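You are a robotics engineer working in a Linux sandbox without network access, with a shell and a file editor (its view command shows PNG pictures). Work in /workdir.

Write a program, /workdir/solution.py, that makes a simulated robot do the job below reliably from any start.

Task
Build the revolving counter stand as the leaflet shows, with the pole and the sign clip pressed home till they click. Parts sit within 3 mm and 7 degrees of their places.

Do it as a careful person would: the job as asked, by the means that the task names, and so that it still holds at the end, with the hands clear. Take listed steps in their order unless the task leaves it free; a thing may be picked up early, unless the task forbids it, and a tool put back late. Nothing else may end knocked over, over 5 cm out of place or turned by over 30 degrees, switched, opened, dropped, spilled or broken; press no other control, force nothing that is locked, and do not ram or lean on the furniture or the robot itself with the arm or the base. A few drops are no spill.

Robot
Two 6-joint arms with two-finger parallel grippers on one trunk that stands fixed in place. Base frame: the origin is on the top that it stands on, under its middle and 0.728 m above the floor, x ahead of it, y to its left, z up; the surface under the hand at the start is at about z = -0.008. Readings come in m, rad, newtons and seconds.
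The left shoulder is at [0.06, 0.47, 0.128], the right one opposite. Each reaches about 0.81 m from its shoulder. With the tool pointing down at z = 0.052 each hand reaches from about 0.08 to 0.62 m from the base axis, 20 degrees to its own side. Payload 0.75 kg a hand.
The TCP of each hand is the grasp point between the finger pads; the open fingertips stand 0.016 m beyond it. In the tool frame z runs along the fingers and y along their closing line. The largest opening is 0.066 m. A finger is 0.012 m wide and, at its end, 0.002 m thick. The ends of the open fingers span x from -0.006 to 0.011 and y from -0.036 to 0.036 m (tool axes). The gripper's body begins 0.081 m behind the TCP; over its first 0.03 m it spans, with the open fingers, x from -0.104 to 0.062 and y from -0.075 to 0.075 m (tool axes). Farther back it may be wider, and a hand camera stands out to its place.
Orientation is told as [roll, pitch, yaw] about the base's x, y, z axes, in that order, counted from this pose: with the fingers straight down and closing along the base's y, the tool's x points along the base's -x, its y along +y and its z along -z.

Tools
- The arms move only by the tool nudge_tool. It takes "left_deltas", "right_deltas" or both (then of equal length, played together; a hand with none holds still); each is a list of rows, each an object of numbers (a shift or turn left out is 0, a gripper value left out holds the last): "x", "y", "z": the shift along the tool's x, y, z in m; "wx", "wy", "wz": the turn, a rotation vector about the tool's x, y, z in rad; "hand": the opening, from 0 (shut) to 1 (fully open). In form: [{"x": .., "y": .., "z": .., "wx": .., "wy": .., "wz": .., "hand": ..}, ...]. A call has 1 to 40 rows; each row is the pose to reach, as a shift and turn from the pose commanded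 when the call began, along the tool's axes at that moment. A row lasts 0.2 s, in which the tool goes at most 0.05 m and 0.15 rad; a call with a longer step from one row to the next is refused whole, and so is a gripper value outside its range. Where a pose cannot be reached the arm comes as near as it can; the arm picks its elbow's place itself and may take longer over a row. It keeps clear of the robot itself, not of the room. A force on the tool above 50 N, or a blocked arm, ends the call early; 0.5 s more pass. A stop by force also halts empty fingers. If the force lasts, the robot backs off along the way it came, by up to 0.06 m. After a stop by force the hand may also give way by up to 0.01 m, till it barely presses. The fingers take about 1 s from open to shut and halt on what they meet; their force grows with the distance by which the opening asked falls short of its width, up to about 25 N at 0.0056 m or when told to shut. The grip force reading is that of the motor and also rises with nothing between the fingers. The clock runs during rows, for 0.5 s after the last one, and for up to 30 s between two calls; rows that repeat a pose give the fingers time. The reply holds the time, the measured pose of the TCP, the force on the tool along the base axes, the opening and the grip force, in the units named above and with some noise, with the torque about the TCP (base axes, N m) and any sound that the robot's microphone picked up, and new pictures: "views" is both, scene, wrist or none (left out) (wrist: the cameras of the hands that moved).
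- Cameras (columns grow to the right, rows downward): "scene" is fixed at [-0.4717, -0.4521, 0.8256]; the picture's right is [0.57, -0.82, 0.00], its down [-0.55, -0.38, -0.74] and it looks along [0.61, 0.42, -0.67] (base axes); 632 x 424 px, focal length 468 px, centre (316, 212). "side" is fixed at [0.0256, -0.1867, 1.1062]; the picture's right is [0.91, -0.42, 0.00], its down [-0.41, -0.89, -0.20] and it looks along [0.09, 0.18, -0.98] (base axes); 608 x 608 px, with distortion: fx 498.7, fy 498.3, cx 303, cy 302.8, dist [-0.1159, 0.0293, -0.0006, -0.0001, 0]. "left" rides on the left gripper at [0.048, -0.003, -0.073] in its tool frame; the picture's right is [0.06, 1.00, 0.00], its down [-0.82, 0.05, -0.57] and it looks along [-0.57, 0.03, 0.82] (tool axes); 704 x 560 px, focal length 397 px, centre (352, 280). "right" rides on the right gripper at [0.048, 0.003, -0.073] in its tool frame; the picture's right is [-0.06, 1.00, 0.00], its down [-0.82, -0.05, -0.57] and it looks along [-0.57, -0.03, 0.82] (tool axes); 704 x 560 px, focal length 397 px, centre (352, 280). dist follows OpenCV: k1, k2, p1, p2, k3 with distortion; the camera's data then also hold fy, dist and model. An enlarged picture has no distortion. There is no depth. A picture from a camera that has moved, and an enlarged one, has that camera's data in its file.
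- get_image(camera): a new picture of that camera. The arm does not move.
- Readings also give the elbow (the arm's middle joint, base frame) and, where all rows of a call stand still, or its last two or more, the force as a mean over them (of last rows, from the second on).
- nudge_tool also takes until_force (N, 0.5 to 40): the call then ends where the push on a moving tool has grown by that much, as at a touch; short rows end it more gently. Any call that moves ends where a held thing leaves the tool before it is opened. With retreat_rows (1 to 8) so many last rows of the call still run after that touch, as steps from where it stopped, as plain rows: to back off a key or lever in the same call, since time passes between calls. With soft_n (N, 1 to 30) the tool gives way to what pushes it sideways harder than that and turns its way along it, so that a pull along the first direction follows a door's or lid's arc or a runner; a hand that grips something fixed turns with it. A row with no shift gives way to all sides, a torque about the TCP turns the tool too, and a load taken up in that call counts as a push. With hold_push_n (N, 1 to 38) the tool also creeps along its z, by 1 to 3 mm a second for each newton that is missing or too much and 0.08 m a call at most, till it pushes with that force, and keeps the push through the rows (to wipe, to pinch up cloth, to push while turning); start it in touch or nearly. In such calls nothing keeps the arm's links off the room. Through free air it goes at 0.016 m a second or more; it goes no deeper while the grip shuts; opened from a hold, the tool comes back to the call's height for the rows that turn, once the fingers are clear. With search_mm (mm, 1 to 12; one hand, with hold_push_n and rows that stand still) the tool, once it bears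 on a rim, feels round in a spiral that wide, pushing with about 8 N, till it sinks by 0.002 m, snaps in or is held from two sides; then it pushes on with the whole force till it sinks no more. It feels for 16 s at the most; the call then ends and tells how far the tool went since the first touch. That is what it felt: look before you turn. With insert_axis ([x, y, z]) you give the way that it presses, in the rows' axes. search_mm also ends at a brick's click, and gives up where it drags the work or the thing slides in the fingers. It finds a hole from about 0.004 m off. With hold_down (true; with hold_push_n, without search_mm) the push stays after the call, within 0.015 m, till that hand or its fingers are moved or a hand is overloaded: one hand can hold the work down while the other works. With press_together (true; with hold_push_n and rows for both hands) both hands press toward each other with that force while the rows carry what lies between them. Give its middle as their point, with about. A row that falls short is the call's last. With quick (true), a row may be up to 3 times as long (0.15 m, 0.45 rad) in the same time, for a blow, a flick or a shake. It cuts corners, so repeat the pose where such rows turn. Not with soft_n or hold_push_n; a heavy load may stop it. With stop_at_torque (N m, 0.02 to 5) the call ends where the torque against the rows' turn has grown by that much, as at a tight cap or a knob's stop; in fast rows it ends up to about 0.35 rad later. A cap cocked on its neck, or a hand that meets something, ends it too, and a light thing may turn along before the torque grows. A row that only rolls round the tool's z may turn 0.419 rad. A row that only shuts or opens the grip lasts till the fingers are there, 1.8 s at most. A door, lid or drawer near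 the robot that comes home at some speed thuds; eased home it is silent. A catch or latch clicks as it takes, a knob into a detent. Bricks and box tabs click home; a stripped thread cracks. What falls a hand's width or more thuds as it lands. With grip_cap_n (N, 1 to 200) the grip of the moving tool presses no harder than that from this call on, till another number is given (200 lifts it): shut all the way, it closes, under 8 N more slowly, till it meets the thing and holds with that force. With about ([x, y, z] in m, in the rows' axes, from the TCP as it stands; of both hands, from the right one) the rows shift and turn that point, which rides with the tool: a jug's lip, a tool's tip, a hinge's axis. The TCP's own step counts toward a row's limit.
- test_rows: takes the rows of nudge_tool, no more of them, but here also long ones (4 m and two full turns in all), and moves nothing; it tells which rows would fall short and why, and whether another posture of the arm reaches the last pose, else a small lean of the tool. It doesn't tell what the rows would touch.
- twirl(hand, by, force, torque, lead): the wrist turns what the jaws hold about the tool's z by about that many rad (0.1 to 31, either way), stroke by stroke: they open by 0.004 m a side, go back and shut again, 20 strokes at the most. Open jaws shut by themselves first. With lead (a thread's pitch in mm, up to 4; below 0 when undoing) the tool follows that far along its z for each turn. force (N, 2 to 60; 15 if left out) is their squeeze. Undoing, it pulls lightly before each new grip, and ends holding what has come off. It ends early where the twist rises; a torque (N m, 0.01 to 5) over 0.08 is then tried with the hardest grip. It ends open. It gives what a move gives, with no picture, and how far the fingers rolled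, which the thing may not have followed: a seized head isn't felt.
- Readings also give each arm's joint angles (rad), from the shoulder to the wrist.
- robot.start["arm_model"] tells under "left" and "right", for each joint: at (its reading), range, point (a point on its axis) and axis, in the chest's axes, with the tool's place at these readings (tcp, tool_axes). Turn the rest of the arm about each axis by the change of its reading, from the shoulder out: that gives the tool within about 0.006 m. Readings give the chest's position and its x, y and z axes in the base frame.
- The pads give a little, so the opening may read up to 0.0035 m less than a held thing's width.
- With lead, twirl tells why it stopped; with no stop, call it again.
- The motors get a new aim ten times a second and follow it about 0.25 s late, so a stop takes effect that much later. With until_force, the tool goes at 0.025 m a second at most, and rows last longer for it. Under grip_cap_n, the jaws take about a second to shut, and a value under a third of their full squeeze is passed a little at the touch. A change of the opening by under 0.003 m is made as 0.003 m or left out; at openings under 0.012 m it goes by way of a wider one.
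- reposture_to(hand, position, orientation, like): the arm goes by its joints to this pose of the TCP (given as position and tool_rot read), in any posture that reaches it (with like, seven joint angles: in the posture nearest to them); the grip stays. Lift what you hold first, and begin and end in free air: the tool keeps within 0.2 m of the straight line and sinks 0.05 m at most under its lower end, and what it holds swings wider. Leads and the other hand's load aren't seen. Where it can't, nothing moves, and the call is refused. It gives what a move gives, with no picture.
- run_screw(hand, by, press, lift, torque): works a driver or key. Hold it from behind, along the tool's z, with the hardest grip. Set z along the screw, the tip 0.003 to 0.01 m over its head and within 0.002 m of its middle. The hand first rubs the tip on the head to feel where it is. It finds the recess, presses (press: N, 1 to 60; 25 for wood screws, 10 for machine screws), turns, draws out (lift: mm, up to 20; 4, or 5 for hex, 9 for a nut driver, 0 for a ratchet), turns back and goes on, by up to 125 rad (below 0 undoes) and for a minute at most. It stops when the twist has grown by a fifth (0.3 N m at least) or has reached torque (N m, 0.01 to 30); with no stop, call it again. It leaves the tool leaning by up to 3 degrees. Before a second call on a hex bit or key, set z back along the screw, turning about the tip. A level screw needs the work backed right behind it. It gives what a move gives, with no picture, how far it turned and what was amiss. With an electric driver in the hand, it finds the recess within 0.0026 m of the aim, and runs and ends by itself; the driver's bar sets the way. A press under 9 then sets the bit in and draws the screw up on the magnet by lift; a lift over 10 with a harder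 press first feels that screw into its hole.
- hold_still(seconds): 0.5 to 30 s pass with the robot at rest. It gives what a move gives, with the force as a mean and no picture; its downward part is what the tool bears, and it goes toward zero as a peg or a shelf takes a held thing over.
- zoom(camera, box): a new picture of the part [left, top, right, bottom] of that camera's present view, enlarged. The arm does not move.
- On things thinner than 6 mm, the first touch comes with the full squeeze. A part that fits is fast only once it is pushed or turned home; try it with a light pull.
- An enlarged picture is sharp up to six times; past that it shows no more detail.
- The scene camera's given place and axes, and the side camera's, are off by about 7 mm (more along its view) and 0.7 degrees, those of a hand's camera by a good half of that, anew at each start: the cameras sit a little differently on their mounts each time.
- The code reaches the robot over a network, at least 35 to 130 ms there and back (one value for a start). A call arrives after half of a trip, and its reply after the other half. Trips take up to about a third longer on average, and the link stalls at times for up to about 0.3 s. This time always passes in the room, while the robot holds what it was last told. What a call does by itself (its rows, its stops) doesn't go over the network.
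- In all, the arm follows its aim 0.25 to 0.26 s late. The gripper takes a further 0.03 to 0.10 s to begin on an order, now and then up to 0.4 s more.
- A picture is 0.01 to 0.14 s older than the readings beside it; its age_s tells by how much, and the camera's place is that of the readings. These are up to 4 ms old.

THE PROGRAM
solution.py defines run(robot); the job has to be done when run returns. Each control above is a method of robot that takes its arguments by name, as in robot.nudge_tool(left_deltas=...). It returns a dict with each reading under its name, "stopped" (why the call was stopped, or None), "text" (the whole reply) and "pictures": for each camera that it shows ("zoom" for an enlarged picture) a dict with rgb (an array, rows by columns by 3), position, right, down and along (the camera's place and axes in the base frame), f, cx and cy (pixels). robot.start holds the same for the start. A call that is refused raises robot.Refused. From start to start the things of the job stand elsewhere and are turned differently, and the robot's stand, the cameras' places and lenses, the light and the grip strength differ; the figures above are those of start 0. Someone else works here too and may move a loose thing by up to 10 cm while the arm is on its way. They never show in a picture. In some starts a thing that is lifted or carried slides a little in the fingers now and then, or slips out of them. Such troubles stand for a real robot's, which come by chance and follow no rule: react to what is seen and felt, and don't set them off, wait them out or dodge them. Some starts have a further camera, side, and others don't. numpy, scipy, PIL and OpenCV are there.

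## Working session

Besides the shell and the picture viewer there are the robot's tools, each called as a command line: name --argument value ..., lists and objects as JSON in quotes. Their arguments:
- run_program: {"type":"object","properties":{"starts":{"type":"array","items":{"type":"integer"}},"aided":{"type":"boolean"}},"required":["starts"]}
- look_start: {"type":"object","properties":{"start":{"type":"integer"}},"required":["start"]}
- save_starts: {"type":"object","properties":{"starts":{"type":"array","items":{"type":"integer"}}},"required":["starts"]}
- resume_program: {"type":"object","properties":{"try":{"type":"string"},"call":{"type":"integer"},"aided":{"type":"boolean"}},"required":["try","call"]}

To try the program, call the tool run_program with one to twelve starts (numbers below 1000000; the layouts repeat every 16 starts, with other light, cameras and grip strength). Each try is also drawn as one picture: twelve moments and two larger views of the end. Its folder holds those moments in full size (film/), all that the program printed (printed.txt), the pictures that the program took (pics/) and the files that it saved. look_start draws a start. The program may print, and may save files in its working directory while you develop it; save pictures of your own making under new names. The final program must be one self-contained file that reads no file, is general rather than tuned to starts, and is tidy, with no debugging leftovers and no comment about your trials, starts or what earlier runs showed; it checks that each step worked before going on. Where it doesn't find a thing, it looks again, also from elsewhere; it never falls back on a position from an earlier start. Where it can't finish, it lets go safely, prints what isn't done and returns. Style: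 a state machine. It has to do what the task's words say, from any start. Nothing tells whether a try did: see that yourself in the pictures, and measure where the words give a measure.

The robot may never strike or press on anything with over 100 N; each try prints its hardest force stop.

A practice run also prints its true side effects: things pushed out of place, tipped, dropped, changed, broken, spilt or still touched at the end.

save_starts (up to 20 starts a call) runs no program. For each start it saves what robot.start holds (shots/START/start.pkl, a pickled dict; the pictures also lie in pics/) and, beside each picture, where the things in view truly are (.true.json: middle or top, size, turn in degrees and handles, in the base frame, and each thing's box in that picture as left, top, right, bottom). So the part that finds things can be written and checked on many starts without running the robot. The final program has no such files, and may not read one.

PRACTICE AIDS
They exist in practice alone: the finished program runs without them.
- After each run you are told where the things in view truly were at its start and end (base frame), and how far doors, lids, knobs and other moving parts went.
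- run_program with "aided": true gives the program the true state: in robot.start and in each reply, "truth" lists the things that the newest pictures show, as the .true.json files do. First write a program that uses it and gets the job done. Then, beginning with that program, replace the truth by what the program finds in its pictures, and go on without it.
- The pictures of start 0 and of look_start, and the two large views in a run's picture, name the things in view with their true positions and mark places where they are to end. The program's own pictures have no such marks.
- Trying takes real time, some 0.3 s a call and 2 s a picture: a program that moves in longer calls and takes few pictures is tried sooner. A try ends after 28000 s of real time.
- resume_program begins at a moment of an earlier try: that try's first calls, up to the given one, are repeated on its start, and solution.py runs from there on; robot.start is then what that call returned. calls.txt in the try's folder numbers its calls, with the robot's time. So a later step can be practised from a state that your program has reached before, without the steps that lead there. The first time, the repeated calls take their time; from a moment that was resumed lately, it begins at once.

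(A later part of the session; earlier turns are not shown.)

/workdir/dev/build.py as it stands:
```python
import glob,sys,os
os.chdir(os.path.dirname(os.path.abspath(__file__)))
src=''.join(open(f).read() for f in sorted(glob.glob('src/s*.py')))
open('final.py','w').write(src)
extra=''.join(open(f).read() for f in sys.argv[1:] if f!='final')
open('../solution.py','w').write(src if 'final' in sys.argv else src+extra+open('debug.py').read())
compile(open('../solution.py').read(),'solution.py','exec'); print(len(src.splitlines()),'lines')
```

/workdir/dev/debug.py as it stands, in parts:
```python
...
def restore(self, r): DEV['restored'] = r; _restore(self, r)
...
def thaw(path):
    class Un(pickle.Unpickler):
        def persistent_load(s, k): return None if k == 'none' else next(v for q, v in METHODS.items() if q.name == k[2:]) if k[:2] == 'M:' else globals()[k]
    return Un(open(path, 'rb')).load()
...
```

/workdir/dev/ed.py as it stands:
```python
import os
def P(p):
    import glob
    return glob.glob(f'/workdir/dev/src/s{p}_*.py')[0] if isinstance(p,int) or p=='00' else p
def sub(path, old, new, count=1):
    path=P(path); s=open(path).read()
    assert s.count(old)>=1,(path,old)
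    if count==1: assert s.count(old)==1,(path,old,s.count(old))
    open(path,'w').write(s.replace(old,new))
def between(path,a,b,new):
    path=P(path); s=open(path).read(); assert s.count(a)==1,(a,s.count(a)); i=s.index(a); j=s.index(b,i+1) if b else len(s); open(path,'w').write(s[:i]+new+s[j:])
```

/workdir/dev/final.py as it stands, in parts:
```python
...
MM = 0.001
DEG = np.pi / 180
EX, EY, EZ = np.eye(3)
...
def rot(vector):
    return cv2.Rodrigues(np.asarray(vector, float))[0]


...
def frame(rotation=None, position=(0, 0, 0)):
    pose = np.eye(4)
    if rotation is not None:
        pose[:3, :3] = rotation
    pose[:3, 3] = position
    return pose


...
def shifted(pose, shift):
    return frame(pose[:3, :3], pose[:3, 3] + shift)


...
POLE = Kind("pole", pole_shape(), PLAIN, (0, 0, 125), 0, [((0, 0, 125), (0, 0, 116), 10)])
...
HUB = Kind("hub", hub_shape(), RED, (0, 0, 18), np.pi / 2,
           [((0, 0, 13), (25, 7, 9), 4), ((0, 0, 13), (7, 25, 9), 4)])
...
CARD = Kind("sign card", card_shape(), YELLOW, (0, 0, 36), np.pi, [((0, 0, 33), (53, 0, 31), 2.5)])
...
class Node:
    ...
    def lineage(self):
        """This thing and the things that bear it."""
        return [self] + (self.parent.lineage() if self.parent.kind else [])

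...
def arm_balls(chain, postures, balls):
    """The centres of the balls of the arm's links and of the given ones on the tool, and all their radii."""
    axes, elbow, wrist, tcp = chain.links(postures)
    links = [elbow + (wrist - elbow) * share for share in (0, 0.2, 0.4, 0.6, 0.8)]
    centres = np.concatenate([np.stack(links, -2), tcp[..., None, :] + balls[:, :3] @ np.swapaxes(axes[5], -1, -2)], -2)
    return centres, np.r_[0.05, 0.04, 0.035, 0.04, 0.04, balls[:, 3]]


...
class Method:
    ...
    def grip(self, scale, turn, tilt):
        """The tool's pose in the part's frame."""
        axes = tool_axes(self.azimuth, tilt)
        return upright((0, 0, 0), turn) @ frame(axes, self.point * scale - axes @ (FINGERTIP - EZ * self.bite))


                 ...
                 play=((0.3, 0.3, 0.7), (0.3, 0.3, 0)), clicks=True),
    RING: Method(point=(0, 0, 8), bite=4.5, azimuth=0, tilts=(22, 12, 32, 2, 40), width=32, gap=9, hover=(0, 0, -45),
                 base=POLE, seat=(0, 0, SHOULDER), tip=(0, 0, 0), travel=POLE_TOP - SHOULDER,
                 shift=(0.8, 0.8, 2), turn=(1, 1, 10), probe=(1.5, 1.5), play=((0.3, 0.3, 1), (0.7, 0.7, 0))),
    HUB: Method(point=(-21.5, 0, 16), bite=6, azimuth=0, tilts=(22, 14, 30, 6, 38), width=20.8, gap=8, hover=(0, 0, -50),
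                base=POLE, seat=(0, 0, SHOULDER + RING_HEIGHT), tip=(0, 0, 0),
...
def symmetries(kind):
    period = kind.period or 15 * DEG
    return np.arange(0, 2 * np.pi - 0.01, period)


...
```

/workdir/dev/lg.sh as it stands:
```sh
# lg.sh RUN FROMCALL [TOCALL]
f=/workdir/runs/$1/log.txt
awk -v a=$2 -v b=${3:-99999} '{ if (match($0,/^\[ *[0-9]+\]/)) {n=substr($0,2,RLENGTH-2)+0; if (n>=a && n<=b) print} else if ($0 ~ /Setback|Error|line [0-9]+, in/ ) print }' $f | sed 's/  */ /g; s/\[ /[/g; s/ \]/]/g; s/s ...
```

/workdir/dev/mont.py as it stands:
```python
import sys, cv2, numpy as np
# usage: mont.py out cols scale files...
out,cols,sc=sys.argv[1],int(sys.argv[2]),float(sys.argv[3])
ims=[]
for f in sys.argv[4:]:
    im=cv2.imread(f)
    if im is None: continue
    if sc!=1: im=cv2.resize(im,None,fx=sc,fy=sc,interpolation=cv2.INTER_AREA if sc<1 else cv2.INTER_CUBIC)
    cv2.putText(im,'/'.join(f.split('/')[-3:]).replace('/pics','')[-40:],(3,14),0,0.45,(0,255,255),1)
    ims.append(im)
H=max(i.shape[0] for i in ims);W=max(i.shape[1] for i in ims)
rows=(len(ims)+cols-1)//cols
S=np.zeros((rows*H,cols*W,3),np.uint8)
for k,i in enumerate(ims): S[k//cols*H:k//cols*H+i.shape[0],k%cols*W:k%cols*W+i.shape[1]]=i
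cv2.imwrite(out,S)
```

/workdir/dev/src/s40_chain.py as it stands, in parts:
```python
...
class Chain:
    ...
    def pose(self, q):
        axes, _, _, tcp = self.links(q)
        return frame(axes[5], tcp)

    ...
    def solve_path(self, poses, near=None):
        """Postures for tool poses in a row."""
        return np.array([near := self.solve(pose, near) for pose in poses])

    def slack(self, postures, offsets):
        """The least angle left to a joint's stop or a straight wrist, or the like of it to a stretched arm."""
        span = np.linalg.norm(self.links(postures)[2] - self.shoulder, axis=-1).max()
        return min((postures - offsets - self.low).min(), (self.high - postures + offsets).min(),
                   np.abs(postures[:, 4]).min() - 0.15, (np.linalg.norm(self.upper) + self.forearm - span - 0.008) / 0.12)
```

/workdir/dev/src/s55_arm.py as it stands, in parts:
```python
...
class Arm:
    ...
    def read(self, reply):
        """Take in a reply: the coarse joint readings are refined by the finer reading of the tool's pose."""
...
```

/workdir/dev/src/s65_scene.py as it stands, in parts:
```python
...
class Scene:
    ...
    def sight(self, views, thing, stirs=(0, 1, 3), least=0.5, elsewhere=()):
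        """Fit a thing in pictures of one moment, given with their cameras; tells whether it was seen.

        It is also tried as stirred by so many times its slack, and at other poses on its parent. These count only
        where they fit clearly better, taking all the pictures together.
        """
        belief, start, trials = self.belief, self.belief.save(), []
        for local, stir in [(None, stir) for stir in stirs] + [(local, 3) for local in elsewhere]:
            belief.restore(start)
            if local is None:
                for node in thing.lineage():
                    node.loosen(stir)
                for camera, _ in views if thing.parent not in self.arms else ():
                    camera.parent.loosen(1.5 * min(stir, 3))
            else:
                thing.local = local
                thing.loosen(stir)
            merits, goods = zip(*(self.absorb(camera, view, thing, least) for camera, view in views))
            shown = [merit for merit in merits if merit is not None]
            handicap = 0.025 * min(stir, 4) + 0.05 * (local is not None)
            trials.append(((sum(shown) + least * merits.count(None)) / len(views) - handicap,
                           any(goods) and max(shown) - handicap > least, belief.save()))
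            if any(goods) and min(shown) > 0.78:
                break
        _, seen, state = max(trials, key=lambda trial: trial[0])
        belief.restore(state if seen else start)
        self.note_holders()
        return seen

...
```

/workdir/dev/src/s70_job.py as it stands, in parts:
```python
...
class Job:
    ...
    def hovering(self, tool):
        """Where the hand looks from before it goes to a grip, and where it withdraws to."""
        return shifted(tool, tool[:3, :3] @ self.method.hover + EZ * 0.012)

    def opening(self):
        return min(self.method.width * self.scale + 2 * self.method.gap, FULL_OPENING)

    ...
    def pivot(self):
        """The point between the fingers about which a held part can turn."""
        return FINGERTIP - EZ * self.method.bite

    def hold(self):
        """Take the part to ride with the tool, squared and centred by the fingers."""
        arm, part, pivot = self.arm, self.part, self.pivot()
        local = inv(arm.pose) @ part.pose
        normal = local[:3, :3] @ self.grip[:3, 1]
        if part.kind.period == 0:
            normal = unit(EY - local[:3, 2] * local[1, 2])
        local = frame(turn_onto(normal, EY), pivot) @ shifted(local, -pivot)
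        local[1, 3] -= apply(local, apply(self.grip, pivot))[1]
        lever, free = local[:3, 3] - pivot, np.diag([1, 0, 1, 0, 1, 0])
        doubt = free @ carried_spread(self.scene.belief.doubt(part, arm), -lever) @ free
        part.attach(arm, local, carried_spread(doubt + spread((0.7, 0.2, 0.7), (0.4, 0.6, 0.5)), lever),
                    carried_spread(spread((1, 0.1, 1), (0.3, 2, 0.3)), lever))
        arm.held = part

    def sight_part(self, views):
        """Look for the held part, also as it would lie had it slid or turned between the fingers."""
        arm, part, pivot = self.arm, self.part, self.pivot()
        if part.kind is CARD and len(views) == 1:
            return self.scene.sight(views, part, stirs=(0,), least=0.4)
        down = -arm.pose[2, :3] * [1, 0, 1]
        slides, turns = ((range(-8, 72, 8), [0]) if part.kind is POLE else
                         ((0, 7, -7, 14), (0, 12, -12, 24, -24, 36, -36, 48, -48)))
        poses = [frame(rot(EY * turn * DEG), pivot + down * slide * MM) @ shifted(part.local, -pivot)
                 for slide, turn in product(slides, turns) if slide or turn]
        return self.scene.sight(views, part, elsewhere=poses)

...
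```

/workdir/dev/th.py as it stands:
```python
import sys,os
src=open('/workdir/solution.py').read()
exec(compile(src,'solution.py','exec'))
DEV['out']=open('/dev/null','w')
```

```bash
cd /workdir/dev; bash lg.sh 023_start44 298 322; for s in 1 3 36 37 44 46 47; do echo "-- $s"; grep -h "TRIAL\|NOT SEEN" ../runs/023_start$s/log.txt | sed 's/  */ /g' | cut -c1-90 | head -14; done
```

```text
[298] == approach sign clip
[300] v098 r sign clip 0.88 n 181 sur 1.8 moved [0.2 -1.5 0.1] [0.6 0. 0.7] off [-0.4 -0.1 0.1]
[300] == grasp sign clip
[301] glide miss [2.5 1.1 1.2] [0.2 0. -0.3] F [1.6 1.4 5.9]
[302] v099 r sign clip 0.85 n 204 sur 1.2 moved [0.2 -0.2 0.3] [0.2 -0. 0.3] off [-0.3 -0.1 -0.1]
[303] glide miss [0. -0.2 1.8] [0.2 0.2 -0.] F [-3.4 -8.3 3.]
[304] settle 1 from [0. -0.2 1.8] to [0.1 0.8 1.3] [0.5 0.1 -0.]
[305] fingers 0.0 -> 10.2
[305] == lift sign clip
[306] glide miss [0.8 0.1 -0.3] [0.2 -0.1 0.1] F [-1.2 1.1 -9.3]
[307] v100 r sign clip REJECTED 0.85 merit 0.55 n 130/212
[307] NOT SEEN sign clip 29 of 38 [0.5 0.45 0.83] max 0.85
[307] PRINT Setback: the sign clip is not seen in the hand
[307] == recover sign clip
[307] == lift sign clip
[307] == carry sign clip
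[309] v101 r sign clip REJECTED 0.89 merit 0.59 n 128/204
[309] NOT SEEN sign clip 31 of 38 [0.87 0.88 0.88] max 0.89
[309] PRINT Setback: the sign clip is not seen in the hand
[309] == recover sign clip
[309] == lift sign clip
[309] == carry sign clip
[311] v102 r sign clip REJECTED 0.90 merit 0.60 n 146/213
[311] NOT SEEN sign clip 0 of 38 [0.9 0.9 0.9] max 0.90
[311] PRINT Setback: the sign clip is not seen in the hand
[311] == recover sign clip
[311] == lift sign clip
[311] == carry sign clip
[313] v103 r sign clip 0.87 n 146 sur 4.3 moved [-14.9 0.5 11.7] [-1. 0.1 -1.2] off [1.2 1. -0.1]
[313] TRIAL sign clip 2 of 38 [0.87 0.87 0.87] max 0.87
[316] v105 l hub 0.91 n 99 sur 1.0 moved [-1.1 -0.1 -0.3] [0.1 -0.1 -0.1] off [0.6 0.2 0.]
[316] v104 r pole 0.87 n 52 sur 0.4 moved [0.1 -0.4 0.1] [0. 0. -0.] off [0.3 0.9 1.1]
[316] v105 l pole 0.72 n 64 sur 0.3 moved [0. 0.1 -0.] [0. 0. 0.] off [0.3 0.9 1.2]
[316] v104 r sign clip 0.90 n 146 sur 0.4 moved [0.1 0. -0.1] [0.1 0.1 0.1] off [1. 0.9 0.1]
[316] v105 l sign clip 0.87 n 170 sur 1.5 moved [-0.1 0.4 0.6] [0.5 -0.1 -0.1] off [1.7 0.8 -0.2]
[317] glide miss [0.3 1. -1.] [0.5 -0. -0.4] F [3.7 18.4 8.4]
[317] == enter sign clip
[319] v106 r hub 0.91 n 51 sur 0.7 moved [0.2 -0.3 0.3] [0. 0. -0.1] off [0.9 0.2 -0.]
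[319] v107 l hub 0.88 n 106 sur 1.2 moved [0.1 0.4 0.1] [0. -0. -0.] off [1.2 0.3 -0.1]
[319] v106 r pole 0.71 n 42 sur 0.1 moved [-0. -0. -0.] [0. 0. -0.] off [0.9 1. 1.1]
[319] v107 l pole 0.75 n 64 sur 0.2 moved [0. 0.1 -0.] [-0. 0. 0.] off [0.9 1. 1.2]
[319] v106 r sign clip 0.89 n 147 sur 0.4 moved [0. -0. -0.] [0.1 -0. 0.] off [1.9 0.9 0.9]
[319] v107 l sign clip 0.85 n 171 sur 1.5 moved [0.1 0.3 0.4] [0.2 -0.1 -0.] off [2.3 0.9 0.6]
-- 1
[ 42] TRIAL foot 1 of 3 [0.74 0.75 0.73] max 0.75
[ 63] TRIAL pole 1 of 11 [0.73 0.73 0.73] max 0.73
[143] TRIAL hook 1 of 2 [0.86 0.86] max 0.86
[175] TRIAL hook 1 of 2 [0.85 0.86] max 0.86
[211] TRIAL hook 1 of 2 [0.82 0.81] max 0.82
[224] TRIAL hub 1 of 2 [0.91 0.91] max 0.91
[250] TRIAL hook 1 of 2 [0.85 0.84] max 0.85
[286] TRIAL sign clip 1 of 2 [0.23 0.86] max 0.86
[337] TRIAL sign card 1 of 38 [0.77 0.81 0.84] max 0.85
-- 3
[ 65] TRIAL pole 2 of 11 [0.62 0.62 0.74] max 0.76
[ 77] TRIAL bearing ring 1 of 2 [0.12 0.91] max 0.91
[122] TRIAL hub 1 of 2 [0.5 0.83] max 0.83
[151] TRIAL hook 1 of 2 [0.8 0.8] max 0.80
[169] TRIAL hub 1 of 2 [0.86 0.86] max 0.86
[197] TRIAL hook 1 of 2 [0.86 0.87] max 0.87
[215] TRIAL hub 1 of 2 [0.86 0.86] max 0.86
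[215] TRIAL hook 1 of 38 [0.82 0.82 0.82] max 0.83
[226] TRIAL hook 1 of 2 [0.75 0.82] max 0.82
[252] TRIAL hook 1 of 38 [0.8 0.8 0.8] max 0.80
[275] TRIAL hub 1 of 2 [0.78 0.81] max 0.81
[279] TRIAL hook 1 of 2 [0.85 0.85] max 0.85
[297] TRIAL hub 1 of 2 [0.91 0.91] max 0.91
[362] TRIAL sign card 2 of 3 [0.7 0.73 0.83] max 0.83
-- 36
[ 42] TRIAL foot 1 of 3 [0.7 0.7 0.69] max 0.70
[ 63] TRIAL pole 1 of 11 [0.69 0.7 0.71] max 0.71
[104] NOT SEEN hub 2 of 3 [0.02 0.03 0.03] max 0.03
[168] TRIAL hook 1 of 38 [0.88 0.88 0.88] max 0.88
[192] TRIAL hook 1 of 2 [0.86 0.87] max 0.87
[206] TRIAL hub 1 of 2 [0.91 0.91] max 0.91
[229] TRIAL hook 1 of 2 [0.85 0.83] max 0.85
[243] TRIAL hub 1 of 2 [0.91 0.91] max 0.91
[267] TRIAL hook 1 of 2 [0.84 0.84] max 0.84
[280] TRIAL hub 1 of 2 [0.87 0.9 ] max 0.90
[300] TRIAL sign clip 1 of 2 [0.81 0.81] max 0.81
[302] TRIAL sign clip 1 of 2 [0.84 0.85] max 0.85
[347] TRIAL sign card 2 of 3 [0.78 0.78 0.84] max 0.84
-- 37
[ 65] TRIAL pole 1 of 11 [0.7 0.7 0.7] max 0.77
[106] NOT SEEN hub 2 of 3 [0.02 0.04 0.23] max 0.23
[162] TRIAL hook 1 of 38 [0.8 0.8 0.8] max 0.80
[173] TRIAL hook 1 of 38 [0.63 0.68 0.67] max 0.68
[210] TRIAL hook 1 of 38 [0.65 0.69 0.69] max 0.69
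[215] TRIAL hub 2 of 3 [0.55 0.81 0.8 ] max 0.81
[244] TRIAL hook 1 of 38 [0.7 0.73 0.74] max 0.74
[256] TRIAL hook 1 of 2 [0.88 0.87] max 0.88
[279] TRIAL hook 1 of 38 [0.69 0.72 0.73] max 0.74
[284] TRIAL hook 1 of 2 [0.82 0.86] max 0.86
-- 44
[ 36] TRIAL pole 1 of 12 [0.72 0.75 0.75] max 0.75
[ 65] TRIAL pole 1 of 11 [0.66 0.66 0.66] max 0.73
[ 68] NOT SEEN bearing ring 2 of 3 [0. 0. 0.82] max 0.82
[128] TRIAL bearing ring 1 of 2 [0.87 0.88] max 0.88
[177] TRIAL hook 1 of 38 [0.68 0.71 0.7 ] max 0.71
[189] TRIAL hook 1 of 2 [0.91 0.91] max 0.91
[199] TRIAL hook 1 of 4 [0.77 0.75 0.76] max 0.80
[202] TRIAL hook 1 of 38 [0.75 0.75 0.75] max 0.76
[216] TRIAL hook 1 of 38 [0.64 0.67 0.67] max 0.68
[224] TRIAL hub 1 of 2 [0.77 0.8 ] max 0.80
[241] TRIAL hook 1 of 38 [0.77 0.78 0.78] max 0.78
[255] TRIAL hook 1 of 38 [0.68 0.71 0.7 ] max 0.71
[263] TRIAL hook 1 of 2 [0.71 0.85] max 0.85
[277] TRIAL hook 1 of 2 [0.8 0.8] max 0.80
-- 46
[ 34] TRIAL pole 6 of 7 [0.37 0.38 0.39] max 0.87
[ 36] TRIAL pole 1 of 2 [0.85 0.85] max 0.85
[ 67] TRIAL pole 1 of 11 [0.77 0.76 0.77] max 0.77
[120] TRIAL hub 3 of 4 [0.33 0.42 0.85] max 0.85
[164] TRIAL hub 1 of 2 [0.88 0.89] max 0.89
[174] TRIAL hook 1 of 38 [0.74 0.77 0.77] max 0.79
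[214] TRIAL hook 1 of 2 [0.77 0.83] max 0.83
[222] TRIAL hook 1 of 3 [0.81 0.83 0.77] max 0.83
[226] TRIAL hook 1 of 2 [0.88 0.88] max 0.88
[239] TRIAL hub 1 of 2 [0.91 0.91] max 0.91
[261] TRIAL hook 1 of 2 [0.84 0.86] max 0.86
[265] TRIAL hook 1 of 2 [0.86 0.85] max 0.86
[278] TRIAL hub 1 of 2 [0.91 0.91] max 0.91
[291] TRIAL hook 1 of 2 [0.76 0.81] max 0.81
-- 47
[ 11] NOT SEEN foot 0 of 1 [0.59] max 0.59
[ 37] TRIAL pole 1 of 12 [0.71 0.71 0.71] max 0.71
[ 64] TRIAL pole 1 of 11 [0.73 0.74 0.73] max 0.74
[104] NOT SEEN hub 2 of 3 [0.01 0.01 0.02] max 0.02
[169] TRIAL hook 1 of 2 [0.74 0.79] max 0.79
[177] TRIAL hook 1 of 2 [0.78 0.82] max 0.82
[181] TRIAL hook 1 of 2 [0.89 0.89] max 0.89
[205] TRIAL hook 1 of 2 [0.77 0.81] max 0.81
[217] TRIAL hook 1 of 2 [0.87 0.87] max 0.87
[231] TRIAL hub 1 of 2 [0.88 0.88] max 0.88
[243] TRIAL hook 1 of 2 [0.77 0.81] max 0.81
[251] TRIAL hook 1 of 2 [0.91 0.92] max 0.92
[251] TRIAL hook 1 of 3 [0.77 0.76 0.78] max 0.78
[255] TRIAL hook 1 of 2 [0.86 0.85] max 0.86
```

```bash
cd /workdir/dev; bash lg.sh 023_start46 33 36; bash lg.sh 023_start46 118 124;  bash lg.sh 023_start44 66 72; python3 mont.py m.png 3 0.66 ../runs/023_start44/v099.jpg ../runs/023_start44/v100.jpg ../runs/023_start44/v107.jpg
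```

```text
[33] glide miss [-0.4 -1.3 2.3] [-0.3 -0.4 -0.2] F [1. -1.4 -9.6]
[34] v015 l pole 0.86 n 168 sur 2.8 moved [0.2 -0.8 33.1] [0.2 -0.4 -0.] off [0.5 -0.6 0.7]
[34] TRIAL pole 6 of 7 [0.37 0.38 0.39] max 0.87
[35] glide miss [0.4 -0.9 1.] [0. 0. -0.2] F [-6.6 9. -10.3]
[36] v016 l pole 0.85 n 182 sur 0.7 moved [-3. -0.4 0.7] [0.1 -0.9 -0.] off [0.8 -0.7 -0.2]
[36] TRIAL pole 1 of 2 [0.85 0.85] max 0.85
[36] == carry pole
[118] fingers 0.0 -> 19.8
[118] == lift hub
[119] glide miss [0.8 0.7 0.3] [0.4 0.3 -0.5] F [-0.8 -3.5 -11.9]
[120] v038 l hub 0.85 n 154 sur 2.8 moved [11.5 0.6 7.2] [-1. 26.9 -0.4] off [-0.8 -0. -0.5]
[120] TRIAL hub 3 of 4 [0.33 0.42 0.85] max 0.85
[121] glide miss [0.2 0.1 0.3] [0.2 -0.1 -0.] F [-1.5 -0.5 -10.4]
[122] v039 l hub 0.85 n 154 sur 0.1 moved [-0. 0. 0.] [-0. 0. -0.] off [-0. -0.1 -0.7]
[122] == carry hub
[66] == approach bearing ring
[68] v023 l bearing ring REJECTED 0.82 merit 0.52 n 68/89
[68] NOT SEEN bearing ring 2 of 3 [0. 0. 0.82] max 0.82
[68] PRINT Setback: the bearing ring is not where it was
[68] == recover bearing ring
[68] == find bearing ring
[70] v024 l foot 0.77 n 164 sur 0.6 moved [-0. 1.2 -0.3] [-0. -0. -0.1] off [-3.8 -3.2 -5.8]
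[70] v024 l hub 0.75 n 195 sur 1.3 moved [-1.3 0.9 -0.4] [-0.3 -0.2 0.7] off [-2.5 -2.2 -5.6]
[70] v024 l pole's block 0.92 n 119 sur 0.9 moved [0.1 -0.1 -0.2] [-0.3 -0.1 1.] off [73.5 165.5 -17.4]
[72] v025 l foot 0.79 n 163 sur 0.8 moved [-0.8 -1.2 -0.2] [0.1 -0. 0.] off [-4.8 -3.3 -6.]
[72] v025 l hook 0.88 n 126 sur 0.6 moved [-0.2 -0.8 -0.2] [0.4 0. 0.1] off [-7.1 -1.3 -9.]
[72] v025 l hub 0.69 n 134 sur 0.8 moved [-1.1 0.4 -0.2] [-0.1 -0.1 -0.1] off [-2.6 -2.3 -5.7]
[72] v025 l pole's block 0.96 n 147 sur 0.9 moved [-0.7 -0.3 -0.3] [-0.1 -0.1 -0.8] off [72.9 165.6 -17.4]
[72] v025 l bearing ring 0.73 n 88 sur 0.6 moved [-0.2 1.2 -0.6] [0. -0.1 -0.] off [-4.9 1.4 -5.6]
[72] == approach bearing ring
```

View /workdir/dev/m.png

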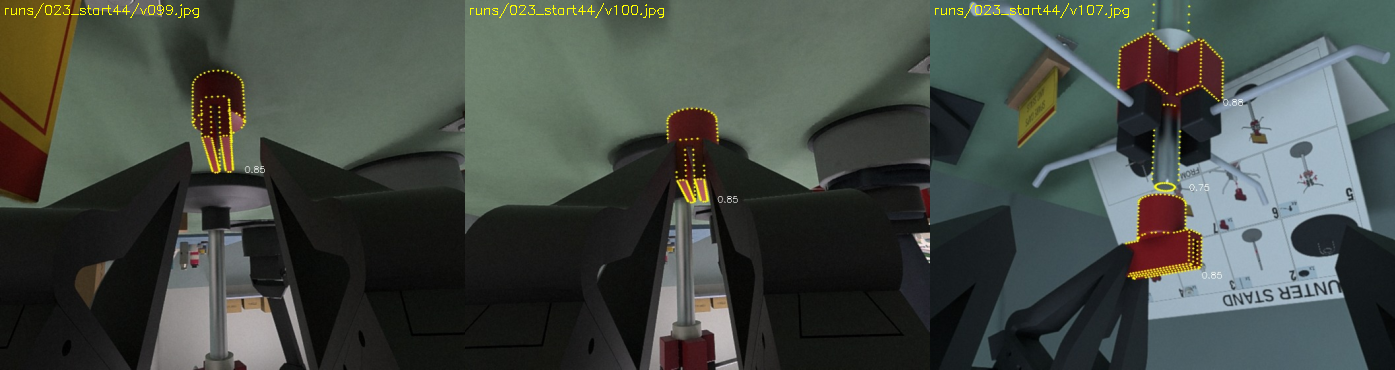

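```bash
cd /workdir/dev; cat >> th.py <<'E'
print=_print
def why(arm,space,poses):
    qs=arm.chain.solve_path(poses); c,r=arm_balls(arm.chain,qs,space.balls); best=((c[...,2]-space.floor-r).min(),'floor',int((c[...,2]-r).min(0).argmin()))
    for i,(ax,ce,h,ra) in enumerate(space.obstacles):
        d=np.linalg.norm(np.maximum(np.abs((c-ce)@ax)-h,0),axis=-1)-ra-r
        if d.min()<best[0]: best=(d.min(),i,int(d.min(0).argmin()))
    return 'slack %.2f clear %.0f obs %s ball %d'%(arm.chain.slack(qs,arm.terms[0]),best[0]*1e3,best[1],best[2]-5),qs[-1].round(2)
E
cat > t2.py <<'E'
exec(open('th.py').read())
job=thaw('/workdir/runs/023_start45/job106.pkl'); arm=job.scene.arms[0]; print(arm.chain.low,arm.chain.high, job.part.pose[:3,3], arm.chain.shoulder)
space=job.scene.space(arm, job.opening(), job.part.lineage(), 0.015)
for t in (-10,6,22,38):
  for turn in symmetries(HUB):
    tool=job.part.pose@job.method.grip(job.scale,turn,t*DEG); print(t,round(turn/DEG),*why(arm,space,[job.hovering(tool),tool]))
E
python3 t2.py
```

```text
[-3.0543 -1.8151  0.0349 -3.0543 -1.8326 -3.0543] [3.0543 1.2217 3.1067 3.0543 2.1991 3.0543] [ 0.0367  0.3146 -0.0038] [0.06  0.47  0.128]
-10 0 slack 0.37 clear -7 obs 7 ball 10 [-1.59 -0.38  2.73 -0.24  0.81 -1.32]
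-10 90 slack -0.03 clear -25 obs 7 ball 3 [-1.73 -0.46  2.79  0.02  0.64  3.07]
-10 180 slack 0.37 clear -6 obs 7 ball 9 [-1.85 -0.37  2.73  0.23  0.83  1.23]
-10 270 slack 0.43 clear 9 obs 7 ball 5 [-1.71 -0.3   2.67 -0.01  0.95 -0.04]
6 0 slack 0.39 clear -7 obs 7 ball 10 [-1.96 -0.36  2.71  0.14  0.83 -1.95]
6 90 slack -0.06 clear 12 obs 7 ball 3 [-1.71 -0.24  2.61 -0.01  0.88  3.11]
6 180 slack 0.38 clear -4 obs 7 ball 9 [-1.48 -0.38  2.72 -0.14  0.83  1.86]
6 270 slack 0.26 clear -18 obs 7 ball 5 [-1.74 -0.57  2.84  0.01  0.77 -0.07]
22 0 slack 0.44 clear -7 obs 7 ball 10 [-2.25 -0.22  2.65  0.39  0.97 -2.41]
22 90 slack -0.07 clear 23 obs floor ball 18 [-1.7  -0.03  2.43 -0.01  1.12  3.12]
22 180 slack 0.42 clear -3 obs 7 ball 9 [-1.16 -0.25  2.68 -0.41  0.95  2.36]
22 270 slack 0.09 clear -46 obs 7 ball 5 [-1.79 -0.87  3.    0.08  0.63 -0.18]
38 0 slack 0.37 clear -5 obs 7 ball 10 [-2.45 -0.02  2.57  0.51  1.14 -2.69]
38 90 slack -0.08 clear 23 obs floor ball 18 [-1.7   0.19  2.27 -0.02  1.34  3.13]
38 180 slack 0.38 clear -4 obs 7 ball 9 [-0.95 -0.04  2.61 -0.54  1.11  2.67]
38 270 slack -0.07 clear -74 obs 7 ball 5 [-2.28 -1.31  3.17  0.52  0.79 -0.89]
```

```bash
cd /workdir/dev; cat > e9.py <<'E'
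from ed import *
sub(65,"[(local, 3) for local in elsewhere]","[(local, 4) for local in elsewhere]")
sub(65,"handicap = 0.025 * min(stir, 4) + 0.05 * (local is not None)","handicap = 0.025 * min(stir, 4) + 0.025 * (local is not None)")
sub(65,'''            belief.restore(start)
            if local is None:''','''            if local is not None and max(trial[0] for trial in trials) > 0.68:
                break
            belief.restore(start)
            if local is None:''')
between(70,'''        down = -arm.pose[2, :3]''','''        return self.scene.sight(views, part, elsewhere=poses)''','''        around = [rot(EY * k * np.pi / 3) @ EZ for k in range(6)]
        slides = ([part.local[:3, 2] * slide for slide in range(14, -72, -14)] if part.kind is POLE else
                  [np.zeros(3)] + [way * slide for slide in ((15, 30) if part.kind is CARD else (15,)) for way in around])
        poses = [frame(rot(EY * turn * DEG), pivot + slide * MM) @ shifted(part.local, -pivot)
                 for slide, turn in product(slides, (0,) if part.kind is POLE else (0, 24, -24, 48, -48))]
''')
sub(70,"        arm, part, pivot = self.arm, self.part, self.pivot()\n        if part.kind is CARD","        part, pivot = self.part, self.pivot()\n        if part.kind is CARD")
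sub(68,"tilts=(22, 14, 30, 6, 38)","tilts=(22, 14, 30, 6, 38, -4, -14, -24)")
sub(68,"tilts=(22, 12, 32, 2, 40)","tilts=(22, 12, 32, 2, 40, -10, -22)")
E
python3 e9.py; python3 build.py
```

```text
2011 lines
```

run_program --starts '[45,48,49,50,51,52,53,54,55,56,58,59]' --aided true

```text
start 45: the program ran to its end; ended at 453 s after 369 calls; force stops 0; side effects: none; picture: runs/024_start45/film.png
truly, at the start (base frame, m): cast stand foot middle [0.191, 0.046, 0.022], turned -85.0 degrees; bearing ring middle [0.215, 0.267, 0.004], turned -109.0 degrees; hook hub middle [0.039, 0.311, 0.01], turned -95.0 degrees; display hook middle [0.077, -0.172, 0.022], turned -6.0 degrees; display hook middle [0.072, -0.216, 0.022], turned -6.0 degrees; display hook middle [0.068, -0.26, 0.022], turned -6.0 degrees; display hook middle [0.063, -0.305, 0.022], turned -6.0 degrees; sign card middle [0.228, -0.294, 0.034], turned -96.0 degrees; stand pole middle [0.287, 0.212, 0.119], turned -96.0 degrees; sign clip middle [0.221, -0.104, 0.016], turned -81.0 degrees; leaflet middle [0.443, -0.221, 0.131], turned -98.0 degrees; carton of carded spares middle [0.595, 0.472, 0.063], turned -100.0 degrees
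truly, at the end (base frame, m): cast stand foot middle [0.191, 0.046, 0.022], turned -85.0 degrees; bearing ring middle [0.191, 0.046, 0.178], turned 165.0 degrees; hook hub middle [0.191, 0.047, 0.195], turned 162.0 degrees; display hook middle [0.135, 0.064, 0.207], turned 162.0 degrees; display hook middle [0.209, 0.102, 0.207], turned 72.0 degrees; display hook middle [0.247, 0.029, 0.207], turned -18.0 degrees; display hook middle [0.173, -0.009, 0.208], turned -108.0 degrees; sign card middle [0.192, 0.046, 0.283], turned 72.0 degrees; stand pole middle [0.191, 0.046, 0.131], turned -118.0 degrees; sign clip middle [0.191, 0.046, 0.249], turned -108.0 degrees; leaflet middle [0.443, -0.221, 0.131], turned -98.0 degrees
[104] Setback: the hub is not where it was
[328] While pressing, the right arm was stopped in row 1 (right hand): the held thing left the tool; the commanded pose is now the
[369] The stand is built.

start 48: the program ran to its end; ended at 476 s after 357 calls; force stops 0; side effects: none; picture: runs/024_start48/film.png
truly, at the start (base frame, m): cast stand foot middle [0.186, 0.063, 0.016], turned -113.0 degrees; bearing ring middle [0.041, 0.188, -0.002], turned -108.0 degrees; hook hub middle [0.092, 0.336, 0.005], turned -42.0 degrees; display hook middle [0.087, -0.149, 0.016], turned -1.0 degrees; display hook middle [0.086, -0.194, 0.016], turned -1.0 degrees; display hook middle [0.085, -0.24, 0.016], turned -1.0 degrees; display hook middle [0.084, -0.285, 0.016], turned -1.0 degrees; sign card middle [0.244, -0.26, 0.028], turned -91.0 degrees; stand pole middle [0.266, 0.249, 0.115], turned -91.0 degrees; sign clip middle [0.164, -0.162, 0.01], turned -83.0 degrees; leaflet middle [0.423, -0.351, 0.134], turned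 -101.0 degrees
truly, at the end (base frame, m): cast stand foot middle [0.186, 0.063, 0.016], turned -113.0 degrees; bearing ring middle [0.186, 0.064, 0.175], turned 135.0 degrees; hook hub middle [0.186, 0.064, 0.193], turned 70.0 degrees; display hook middle [0.13, 0.084, 0.204], turned 160.0 degrees; display hook middle [0.206, 0.12, 0.204], turned 70.0 degrees; display hook middle [0.242, 0.045, 0.205], turned -18.0 degrees; display hook middle [0.166, 0.008, 0.205], turned -110.0 degrees; sign card middle [0.186, 0.063, 0.282], turned -110.0 degrees; stand pole middle [0.186, 0.063, 0.127], turned -118.0 degrees; sign clip middle [0.186, 0.063, 0.247], turned -110.0 degrees; leaflet middle [0.423, -0.351, 0.134], turned -101.0 degrees
[357] The stand is built.

start 49: the program ran to its end; ended at 424 s after 339 calls; force stops 0; side effects: none; picture: runs/024_start49/film.png
truly, at the start (base frame, m): cast stand foot middle [0.156, 0.086, 0.016], turned -98.0 degrees; bearing ring middle [-0.004, 0.162, -0.003], turned -74.0 degrees; hook hub middle [0.026, 0.296, 0.004], turned -36.0 degrees; display hook middle [0.088, -0.159, 0.016], turned 7.0 degrees; display hook middle [0.093, -0.205, 0.016], turned 7.0 degrees; display hook middle [0.099, -0.252, 0.016], turned 7.0 degrees; display hook middle [0.105, -0.298, 0.016], turned 7.0 degrees; sign card middle [0.257, -0.249, 0.029], turned -83.0 degrees; stand pole middle [0.208, 0.258, 0.119], turned -83.0 degrees; sign clip middle [0.117, -0.089, 0.01], turned -99.0 degrees; leaflet middle [0.453, -0.207, 0.125], turned -92.0 degrees; carton of carded spares middle [0.451, 0.58, 0.04], turned -87.0 degrees
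truly, at the end (base frame, m): cast stand foot middle [0.156, 0.086, 0.016], turned -98.0 degrees; bearing ring middle [0.156, 0.087, 0.181], turned -134.0 degrees; hook hub middle [0.156, 0.087, 0.2], turned -16.0 degrees; display hook middle [0.097, 0.104, 0.212], turned 164.0 degrees; display hook middle [0.174, 0.146, 0.212], turned 74.0 degrees; display hook middle [0.216, 0.071, 0.213], turned -14.0 degrees; display hook middle [0.139, 0.027, 0.212], turned -106.0 degrees; sign card middle [0.158, 0.087, 0.293], turned -107.0 degrees; stand pole middle [0.156, 0.086, 0.131], turned -110.0 degrees; sign clip middle [0.156, 0.086, 0.256], turned -107.0 degrees; leaflet middle [0.453, -0.207, 0.125], turned -92.0 degrees
[339] The stand is built.

start 50: the program ran to its end; ended at 442 s after 361 calls; force stops 0; side effects: none; picture: runs/024_start50/film.png
truly, at the start (base frame, m): cast stand foot middle [0.179, 0.067, 0.018], turned -81.0 degrees; bearing ring middle [0.135, 0.202, -0.001], turned -100.0 degrees; hook hub middle [0.074, 0.293, 0.006], turned -48.0 degrees; display hook middle [0.096, -0.158, 0.019], turned 0.0 degrees; display hook middle [0.096, -0.208, 0.019], turned 0.0 degrees; display hook middle [0.096, -0.257, 0.019], turned 0.0 degrees; display hook middle [0.097, -0.307, 0.019], turned 0.0 degrees; sign card middle [0.251, -0.272, 0.032], turned -90.0 degrees; stand pole middle [0.262, 0.238, 0.127], turned -90.0 degrees; sign clip middle [0.239, -0.094, 0.012], turned -110.0 degrees; leaflet middle [0.41, -0.336, 0.136], turned -84.0 degrees
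truly, at the end (base frame, m): cast stand foot middle [0.179, 0.067, 0.018], turned -81.0 degrees; bearing ring middle [0.179, 0.068, 0.193], turned 175.0 degrees; hook hub middle [0.179, 0.067, 0.213], turned 69.0 degrees; display hook middle [0.118, 0.091, 0.226], turned 159.0 degrees; display hook middle [0.202, 0.128, 0.226], turned 69.0 degrees; display hook middle [0.24, 0.046, 0.227], turned -18.0 degrees; display hook middle [0.156, 0.007, 0.227], turned -110.0 degrees; sign card middle [0.178, 0.068, 0.311], turned -111.0 degrees; stand pole middle [0.179, 0.067, 0.14], turned -120.0 degrees; sign clip middle [0.179, 0.067, 0.272], turned -111.0 degrees; leaflet middle [0.41, -0.336, 0.136], turned -84.0 degrees
[361] The stand is built.

start 51: the program ran to its end; ended at 482 s after 360 calls; force stops 0; side effects: none; picture: runs/024_start51/film.png
truly, at the start (base frame, m): cast stand foot middle [0.132, 0.137, 0.015], turned -94.0 degrees; bearing ring middle [0.036, 0.291, -0.004], turned -119.0 degrees; hook hub middle [0.161, 0.297, 0.003], turned -42.0 degrees; display hook middle [0.076, -0.095, 0.016], turned -1.0 degrees; display hook middle [0.076, -0.143, 0.016], turned -1.0 degrees; display hook middle [0.075, -0.191, 0.016], turned -1.0 degrees; display hook middle [0.075, -0.239, 0.016], turned -1.0 degrees; sign card middle [0.232, -0.209, 0.028], turned -91.0 degrees; stand pole middle [0.248, 0.301, 0.121], turned -91.0 degrees; sign clip middle [0.169, -0.058, 0.009], turned -108.0 degrees; carton of carded spares middle [0.53, 0.589, 0.056], turned -95.0 degrees; leaflet middle [0.426, -0.243, 0.123], turned -108.0 degrees
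truly, at the end (base frame, m): cast stand foot middle [0.132, 0.137, 0.015], turned -94.0 degrees; bearing ring middle [0.132, 0.137, 0.185], turned -163.0 degrees; hook hub middle [0.132, 0.137, 0.204], turned 74.0 degrees; display hook middle [0.071, 0.154, 0.216], turned 164.0 degrees; display hook middle [0.149, 0.198, 0.216], turned 74.0 degrees; display hook middle [0.193, 0.121, 0.217], turned -14.0 degrees; display hook middle [0.115, 0.076, 0.216], turned -106.0 degrees; sign card middle [0.132, 0.136, 0.299], turned -107.0 degrees; stand pole middle [0.132, 0.137, 0.134], turned -119.0 degrees; sign clip middle [0.132, 0.137, 0.262], turned -106.0 degrees; leaflet middle [0.426, -0.243, 0.123], turned -108.0 degrees
[109] Setback: the left arm was short of its aim
[360] The stand is built.

start 52: the program ran to its end; ended at 459 s after 362 calls; force stops 0; side effects: none; picture: runs/024_start52/film.png
truly, at the start (base frame, m): cast stand foot middle [0.178, 0.032, 0.022], turned -105.0 degrees; bearing ring middle [0.042, 0.231, 0.002], turned -91.0 degrees; hook hub middle [0.141, 0.338, 0.01], turned -32.0 degrees; display hook middle [0.083, -0.161, 0.023], turned 2.0 degrees; display hook middle [0.085, -0.211, 0.023], turned 2.0 degrees; display hook middle [0.087, -0.261, 0.023], turned 2.0 degrees; display hook middle [0.089, -0.311, 0.023], turned 2.0 degrees; sign card middle [0.242, -0.269, 0.036], turned -88.0 degrees; stand pole middle [0.232, 0.241, 0.131], turned -88.0 degrees; sign clip middle [0.167, -0.138, 0.015], turned -101.0 degrees; leaflet middle [0.458, -0.222, 0.122], turned -75.0 degrees; carton of carded spares middle [0.5, 0.542, 0.045], turned -92.0 degrees
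truly, at the end (base frame, m): cast stand foot middle [0.178, 0.032, 0.022], turned -105.0 degrees; bearing ring middle [0.178, 0.032, 0.198], turned 163.0 degrees; hook hub middle [0.179, 0.032, 0.217], turned 72.0 degrees; display hook middle [0.117, 0.052, 0.23], turned 162.0 degrees; display hook middle [0.2, 0.094, 0.23], turned 72.0 degrees; display hook middle [0.242, 0.013, 0.232], turned -16.0 degrees; display hook middle [0.158, -0.031, 0.23], turned -108.0 degrees; sign card middle [0.177, 0.031, 0.316], turned -108.0 degrees; stand pole middle [0.178, 0.032, 0.145], turned -109.0 degrees; sign clip middle [0.178, 0.032, 0.277], turned -108.0 degrees; leaflet middle [0.458, -0.222, 0.122], turned -75.0 degrees
[70] Setback: the bearing ring is not where it was
[362] The stand is built.

start 53: the program ran to its end; ended at 459 s after 356 calls; force stops 0; side effects: none; picture: runs/024_start53/film.png
truly, at the start (base frame, m): cast stand foot middle [0.193, 0.031, 0.02], turned -128.0 degrees; bearing ring middle [0.123, 0.24, 0.002], turned -73.0 degrees; hook hub middle [0.1, 0.316, 0.009], turned -51.0 degrees; display hook middle [0.077, -0.158, 0.02], turned -5.0 degrees; display hook middle [0.073, -0.202, 0.02], turned -5.0 degrees; display hook middle [0.069, -0.247, 0.02], turned -5.0 degrees; display hook middle [0.065, -0.292, 0.02], turned -5.0 degrees; sign card middle [0.226, -0.279, 0.032], turned -95.0 degrees; stand pole middle [0.283, 0.228, 0.118], turned -95.0 degrees; sign clip middle [0.184, -0.127, 0.014], turned -79.0 degrees; leaflet middle [0.43, -0.136, 0.135], turned -98.0 degrees; carton of carded spares middle [0.587, 0.493, 0.103], turned 153.0 degrees
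truly, at the end (base frame, m): cast stand foot middle [0.193, 0.031, 0.02], turned -128.0 degrees; bearing ring middle [0.193, 0.031, 0.178], turned -139.0 degrees; hook hub middle [0.193, 0.031, 0.196], turned -109.0 degrees; display hook middle [0.137, 0.05, 0.208], turned 161.0 degrees; display hook middle [0.211, 0.087, 0.208], turned 72.0 degrees; display hook middle [0.249, 0.014, 0.209], turned -16.0 degrees; display hook middle [0.174, -0.025, 0.208], turned -109.0 degrees; sign card middle [0.192, 0.032, 0.285], turned -109.0 degrees; stand pole middle [0.193, 0.031, 0.13], turned -120.0 degrees; sign clip middle [0.193, 0.031, 0.25], turned -109.0 degrees; leaflet middle [0.43, -0.136, 0.135], turned -98.0 degrees
[104] Setback: the hub is not where it was
[356] The stand is built.

start 54: the program ran to its end; ended at 453 s after 358 calls; force stops 0; side effects: none; picture: runs/024_start54/film.png
truly, at the start (base frame, m): cast stand foot middle [0.162, 0.101, 0.025], turned -84.0 degrees; bearing ring middle [0.013, 0.176, 0.005], turned -63.0 degrees; hook hub middle [0.199, 0.38, 0.013], turned -41.0 degrees; display hook middle [0.088, -0.142, 0.026], turned 4.0 degrees; display hook middle [0.092, -0.192, 0.026], turned 4.0 degrees; display hook middle [0.096, -0.243, 0.026], turned 4.0 degrees; display hook middle [0.099, -0.293, 0.026], turned 4.0 degrees; sign card middle [0.25, -0.246, 0.039], turned -86.0 degrees; stand pole middle [0.224, 0.264, 0.136], turned -86.0 degrees; sign clip middle [0.187, -0.076, 0.018], turned -83.0 degrees; leaflet middle [0.44, -0.165, 0.132], turned -92.0 degrees
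truly, at the end (base frame, m): cast stand foot middle [0.162, 0.101, 0.025], turned -84.0 degrees; bearing ring middle [0.162, 0.102, 0.203], turned -108.0 degrees; hook hub middle [0.162, 0.102, 0.223], turned -108.0 degrees; display hook middle [0.099, 0.122, 0.236], turned 162.0 degrees; display hook middle [0.183, 0.165, 0.236], turned 72.0 degrees; display hook middle [0.225, 0.081, 0.236], turned -18.0 degrees; display hook middle [0.141, 0.039, 0.236], turned -108.0 degrees; sign card middle [0.164, 0.101, 0.323], turned -107.0 degrees; stand pole middle [0.162, 0.101, 0.149], turned -106.0 degrees; sign clip middle [0.162, 0.101, 0.284], turned -107.0 degrees; leaflet middle [0.44, -0.165, 0.132], turned -92.0 degrees
[358] The stand is built.

start 55: the program ran to its end; ended at 436 s after 350 calls; force stops 0; side effects: none; picture: runs/024_start55/film.png
truly, at the start (base frame, m): cast stand foot middle [0.185, 0.078, 0.016], turned -101.0 degrees; bearing ring middle [-0.024, 0.156, -0.003], turned -61.0 degrees; hook hub middle [0.116, 0.281, 0.004], turned -68.0 degrees; display hook middle [0.061, -0.156, 0.016], turned -4.0 degrees; display hook middle [0.058, -0.202, 0.016], turned -4.0 degrees; display hook middle [0.055, -0.247, 0.016], turned -4.0 degrees; display hook middle [0.052, -0.293, 0.016], turned -4.0 degrees; sign card middle [0.212, -0.275, 0.028], turned -94.0 degrees; stand pole middle [0.257, 0.233, 0.116], turned -94.0 degrees; sign clip middle [0.334, -0.038, 0.009], turned -104.0 degrees; leaflet middle [0.409, -0.305, 0.118], turned -76.0 degrees; carton of carded spares middle [0.556, 0.504, 0.058], turned -98.0 degrees
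truly, at the end (base frame, m): cast stand foot middle [0.185, 0.078, 0.016], turned -101.0 degrees; bearing ring middle [0.185, 0.078, 0.176], turned -172.0 degrees; hook hub middle [0.185, 0.078, 0.194], turned 68.0 degrees; display hook middle [0.129, 0.1, 0.206], turned 158.0 degrees; display hook middle [0.208, 0.134, 0.206], turned 68.0 degrees; display hook middle [0.241, 0.056, 0.206], turned -22.0 degrees; display hook middle [0.163, 0.022, 0.207], turned -111.0 degrees; sign card middle [0.184, 0.078, 0.285], turned -112.0 degrees; stand pole middle [0.185, 0.078, 0.128], turned -121.0 degrees; sign clip middle [0.185, 0.078, 0.249], turned -112.0 degrees; leaflet middle [0.409, -0.305, 0.118], turned -76.0 degrees
[350] The stand is built.

start 56: the program ran to its end; ended at 431 s after 347 calls; force stops 0; side effects: none; picture: runs/024_start56/film.png
truly, at the start (base frame, m): cast stand foot middle [0.181, 0.032, 0.025], turned -77.0 degrees; bearing ring middle [0.091, 0.199, 0.005], turned -94.0 degrees; hook hub middle [-0.007, 0.277, 0.012], turned -28.0 degrees; display hook middle [0.116, -0.152, 0.025], turned 6.0 degrees; display hook middle [0.121, -0.202, 0.025], turned 6.0 degrees; display hook middle [0.126, -0.252, 0.025], turned 6.0 degrees; display hook middle [0.131, -0.302, 0.025], turned 6.0 degrees; sign card middle [0.281, -0.251, 0.038], turned -84.0 degrees; stand pole middle [0.24, 0.258, 0.135], turned -84.0 degrees; sign clip middle [0.224, -0.152, 0.018], turned -97.0 degrees; leaflet middle [0.471, -0.281, 0.136], turned -79.0 degrees; carton of carded spares middle [0.488, 0.575, 0.048], turned -88.0 degrees
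truly, at the end (base frame, m): cast stand foot middle [0.181, 0.032, 0.025], turned -77.0 degrees; bearing ring middle [0.181, 0.032, 0.202], turned -171.0 degrees; hook hub middle [0.181, 0.031, 0.222], turned 162.0 degrees; display hook middle [0.118, 0.052, 0.236], turned 162.0 degrees; display hook middle [0.202, 0.094, 0.236], turned 72.0 degrees; display hook middle [0.244, 0.011, 0.236], turned -18.0 degrees; display hook middle [0.161, -0.032, 0.236], turned -108.0 degrees; sign card middle [0.182, 0.031, 0.322], turned -109.0 degrees; stand pole middle [0.181, 0.032, 0.149], turned -113.0 degrees; sign clip middle [0.181, 0.032, 0.283], turned -108.0 degrees; leaflet middle [0.471, -0.281, 0.136], turned -79.0 degrees
[347] The stand is built.

start 58: the program ran to its end; ended at 479 s after 375 calls; force stops 0; side effects: none; picture: runs/024_start58/film.png
truly, at the start (base frame, m): cast stand foot middle [0.165, -0.008, 0.02], turned -98.0 degrees; bearing ring middle [0.181, 0.207, 0.002], turned -72.0 degrees; hook hub middle [0.193, 0.329, 0.008], turned -93.0 degrees; display hook middle [0.08, -0.175, 0.02], turned -2.0 degrees; display hook middle [0.078, -0.22, 0.02], turned -2.0 degrees; display hook middle [0.076, -0.265, 0.02], turned -2.0 degrees; display hook middle [0.075, -0.311, 0.02], turned -2.0 degrees; sign card middle [0.234, -0.289, 0.032], turned -92.0 degrees; stand pole middle [0.265, 0.22, 0.119], turned -92.0 degrees; sign clip middle [0.222, -0.157, 0.014], turned -95.0 degrees; leaflet middle [0.465, -0.31, 0.137], turned -107.0 degrees
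truly, at the end (base frame, m): cast stand foot middle [0.165, -0.008, 0.02], turned -98.0 degrees; bearing ring middle [0.165, -0.008, 0.179], turned 132.0 degrees; hook hub middle [0.165, -0.008, 0.197], turned -18.0 degrees; display hook middle [0.109, 0.01, 0.209], turned 162.0 degrees; display hook middle [0.183, 0.049, 0.209], turned 72.0 degrees; display hook middle [0.222, -0.026, 0.209], turned -18.0 degrees; display hook middle [0.148, -0.065, 0.209], turned -108.0 degrees; sign card middle [0.166, -0.007, 0.287], turned -107.0 degrees; stand pole middle [0.165, -0.008, 0.131], turned -118.0 degrees; sign clip middle [0.165, -0.008, 0.251], turned -107.0 degrees; leaflet middle [0.465, -0.31, 0.137], turned -107.0 degrees
[336] Setback: the right arm was short of its aim
[375] The stand is built.

start 59: the program ran to its end; ended at 461 s after 355 calls; force stops 0; side effects: none; picture: runs/024_start59/film.png
truly, at the start (base frame, m): cast stand foot middle [0.184, 0.045, 0.027], turned -99.0 degrees; bearing ring middle [-0.017, 0.09, 0.006], turned -111.0 degrees; hook hub middle [0.139, 0.273, 0.014], turned -46.0 degrees; display hook middle [0.086, -0.151, 0.027], turned 4.0 degrees; display hook middle [0.09, -0.202, 0.027], turned 4.0 degrees; display hook middle [0.093, -0.253, 0.027], turned 4.0 degrees; display hook middle [0.096, -0.304, 0.027], turned 4.0 degrees; sign card middle [0.247, -0.258, 0.041], turned -86.0 degrees; stand pole middle [0.226, 0.252, 0.139], turned -86.0 degrees; sign clip middle [0.193, -0.114, 0.02], turned -107.0 degrees; leaflet middle [0.479, -0.118, 0.125], turned -72.0 degrees
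truly, at the end (base frame, m): cast stand foot middle [0.184, 0.046, 0.027], turned -99.0 degrees; bearing ring middle [0.185, 0.046, 0.207], turned 99.0 degrees; hook hub middle [0.185, 0.046, 0.228], turned 159.0 degrees; display hook middle [0.122, 0.07, 0.241], turned 159.0 degrees; display hook middle [0.209, 0.109, 0.241], turned 69.0 degrees; display hook middle [0.248, 0.022, 0.241], turned -21.0 degrees; display hook middle [0.161, -0.017, 0.241], turned -110.0 degrees; sign card middle [0.186, 0.046, 0.329], turned -111.0 degrees; stand pole middle [0.184, 0.046, 0.153], turned -111.0 degrees; sign clip middle [0.184, 0.046, 0.289], turned -111.0 degrees; leaflet middle [0.479, -0.118, 0.125], turned -72.0 degrees
[355] The stand is built.
```

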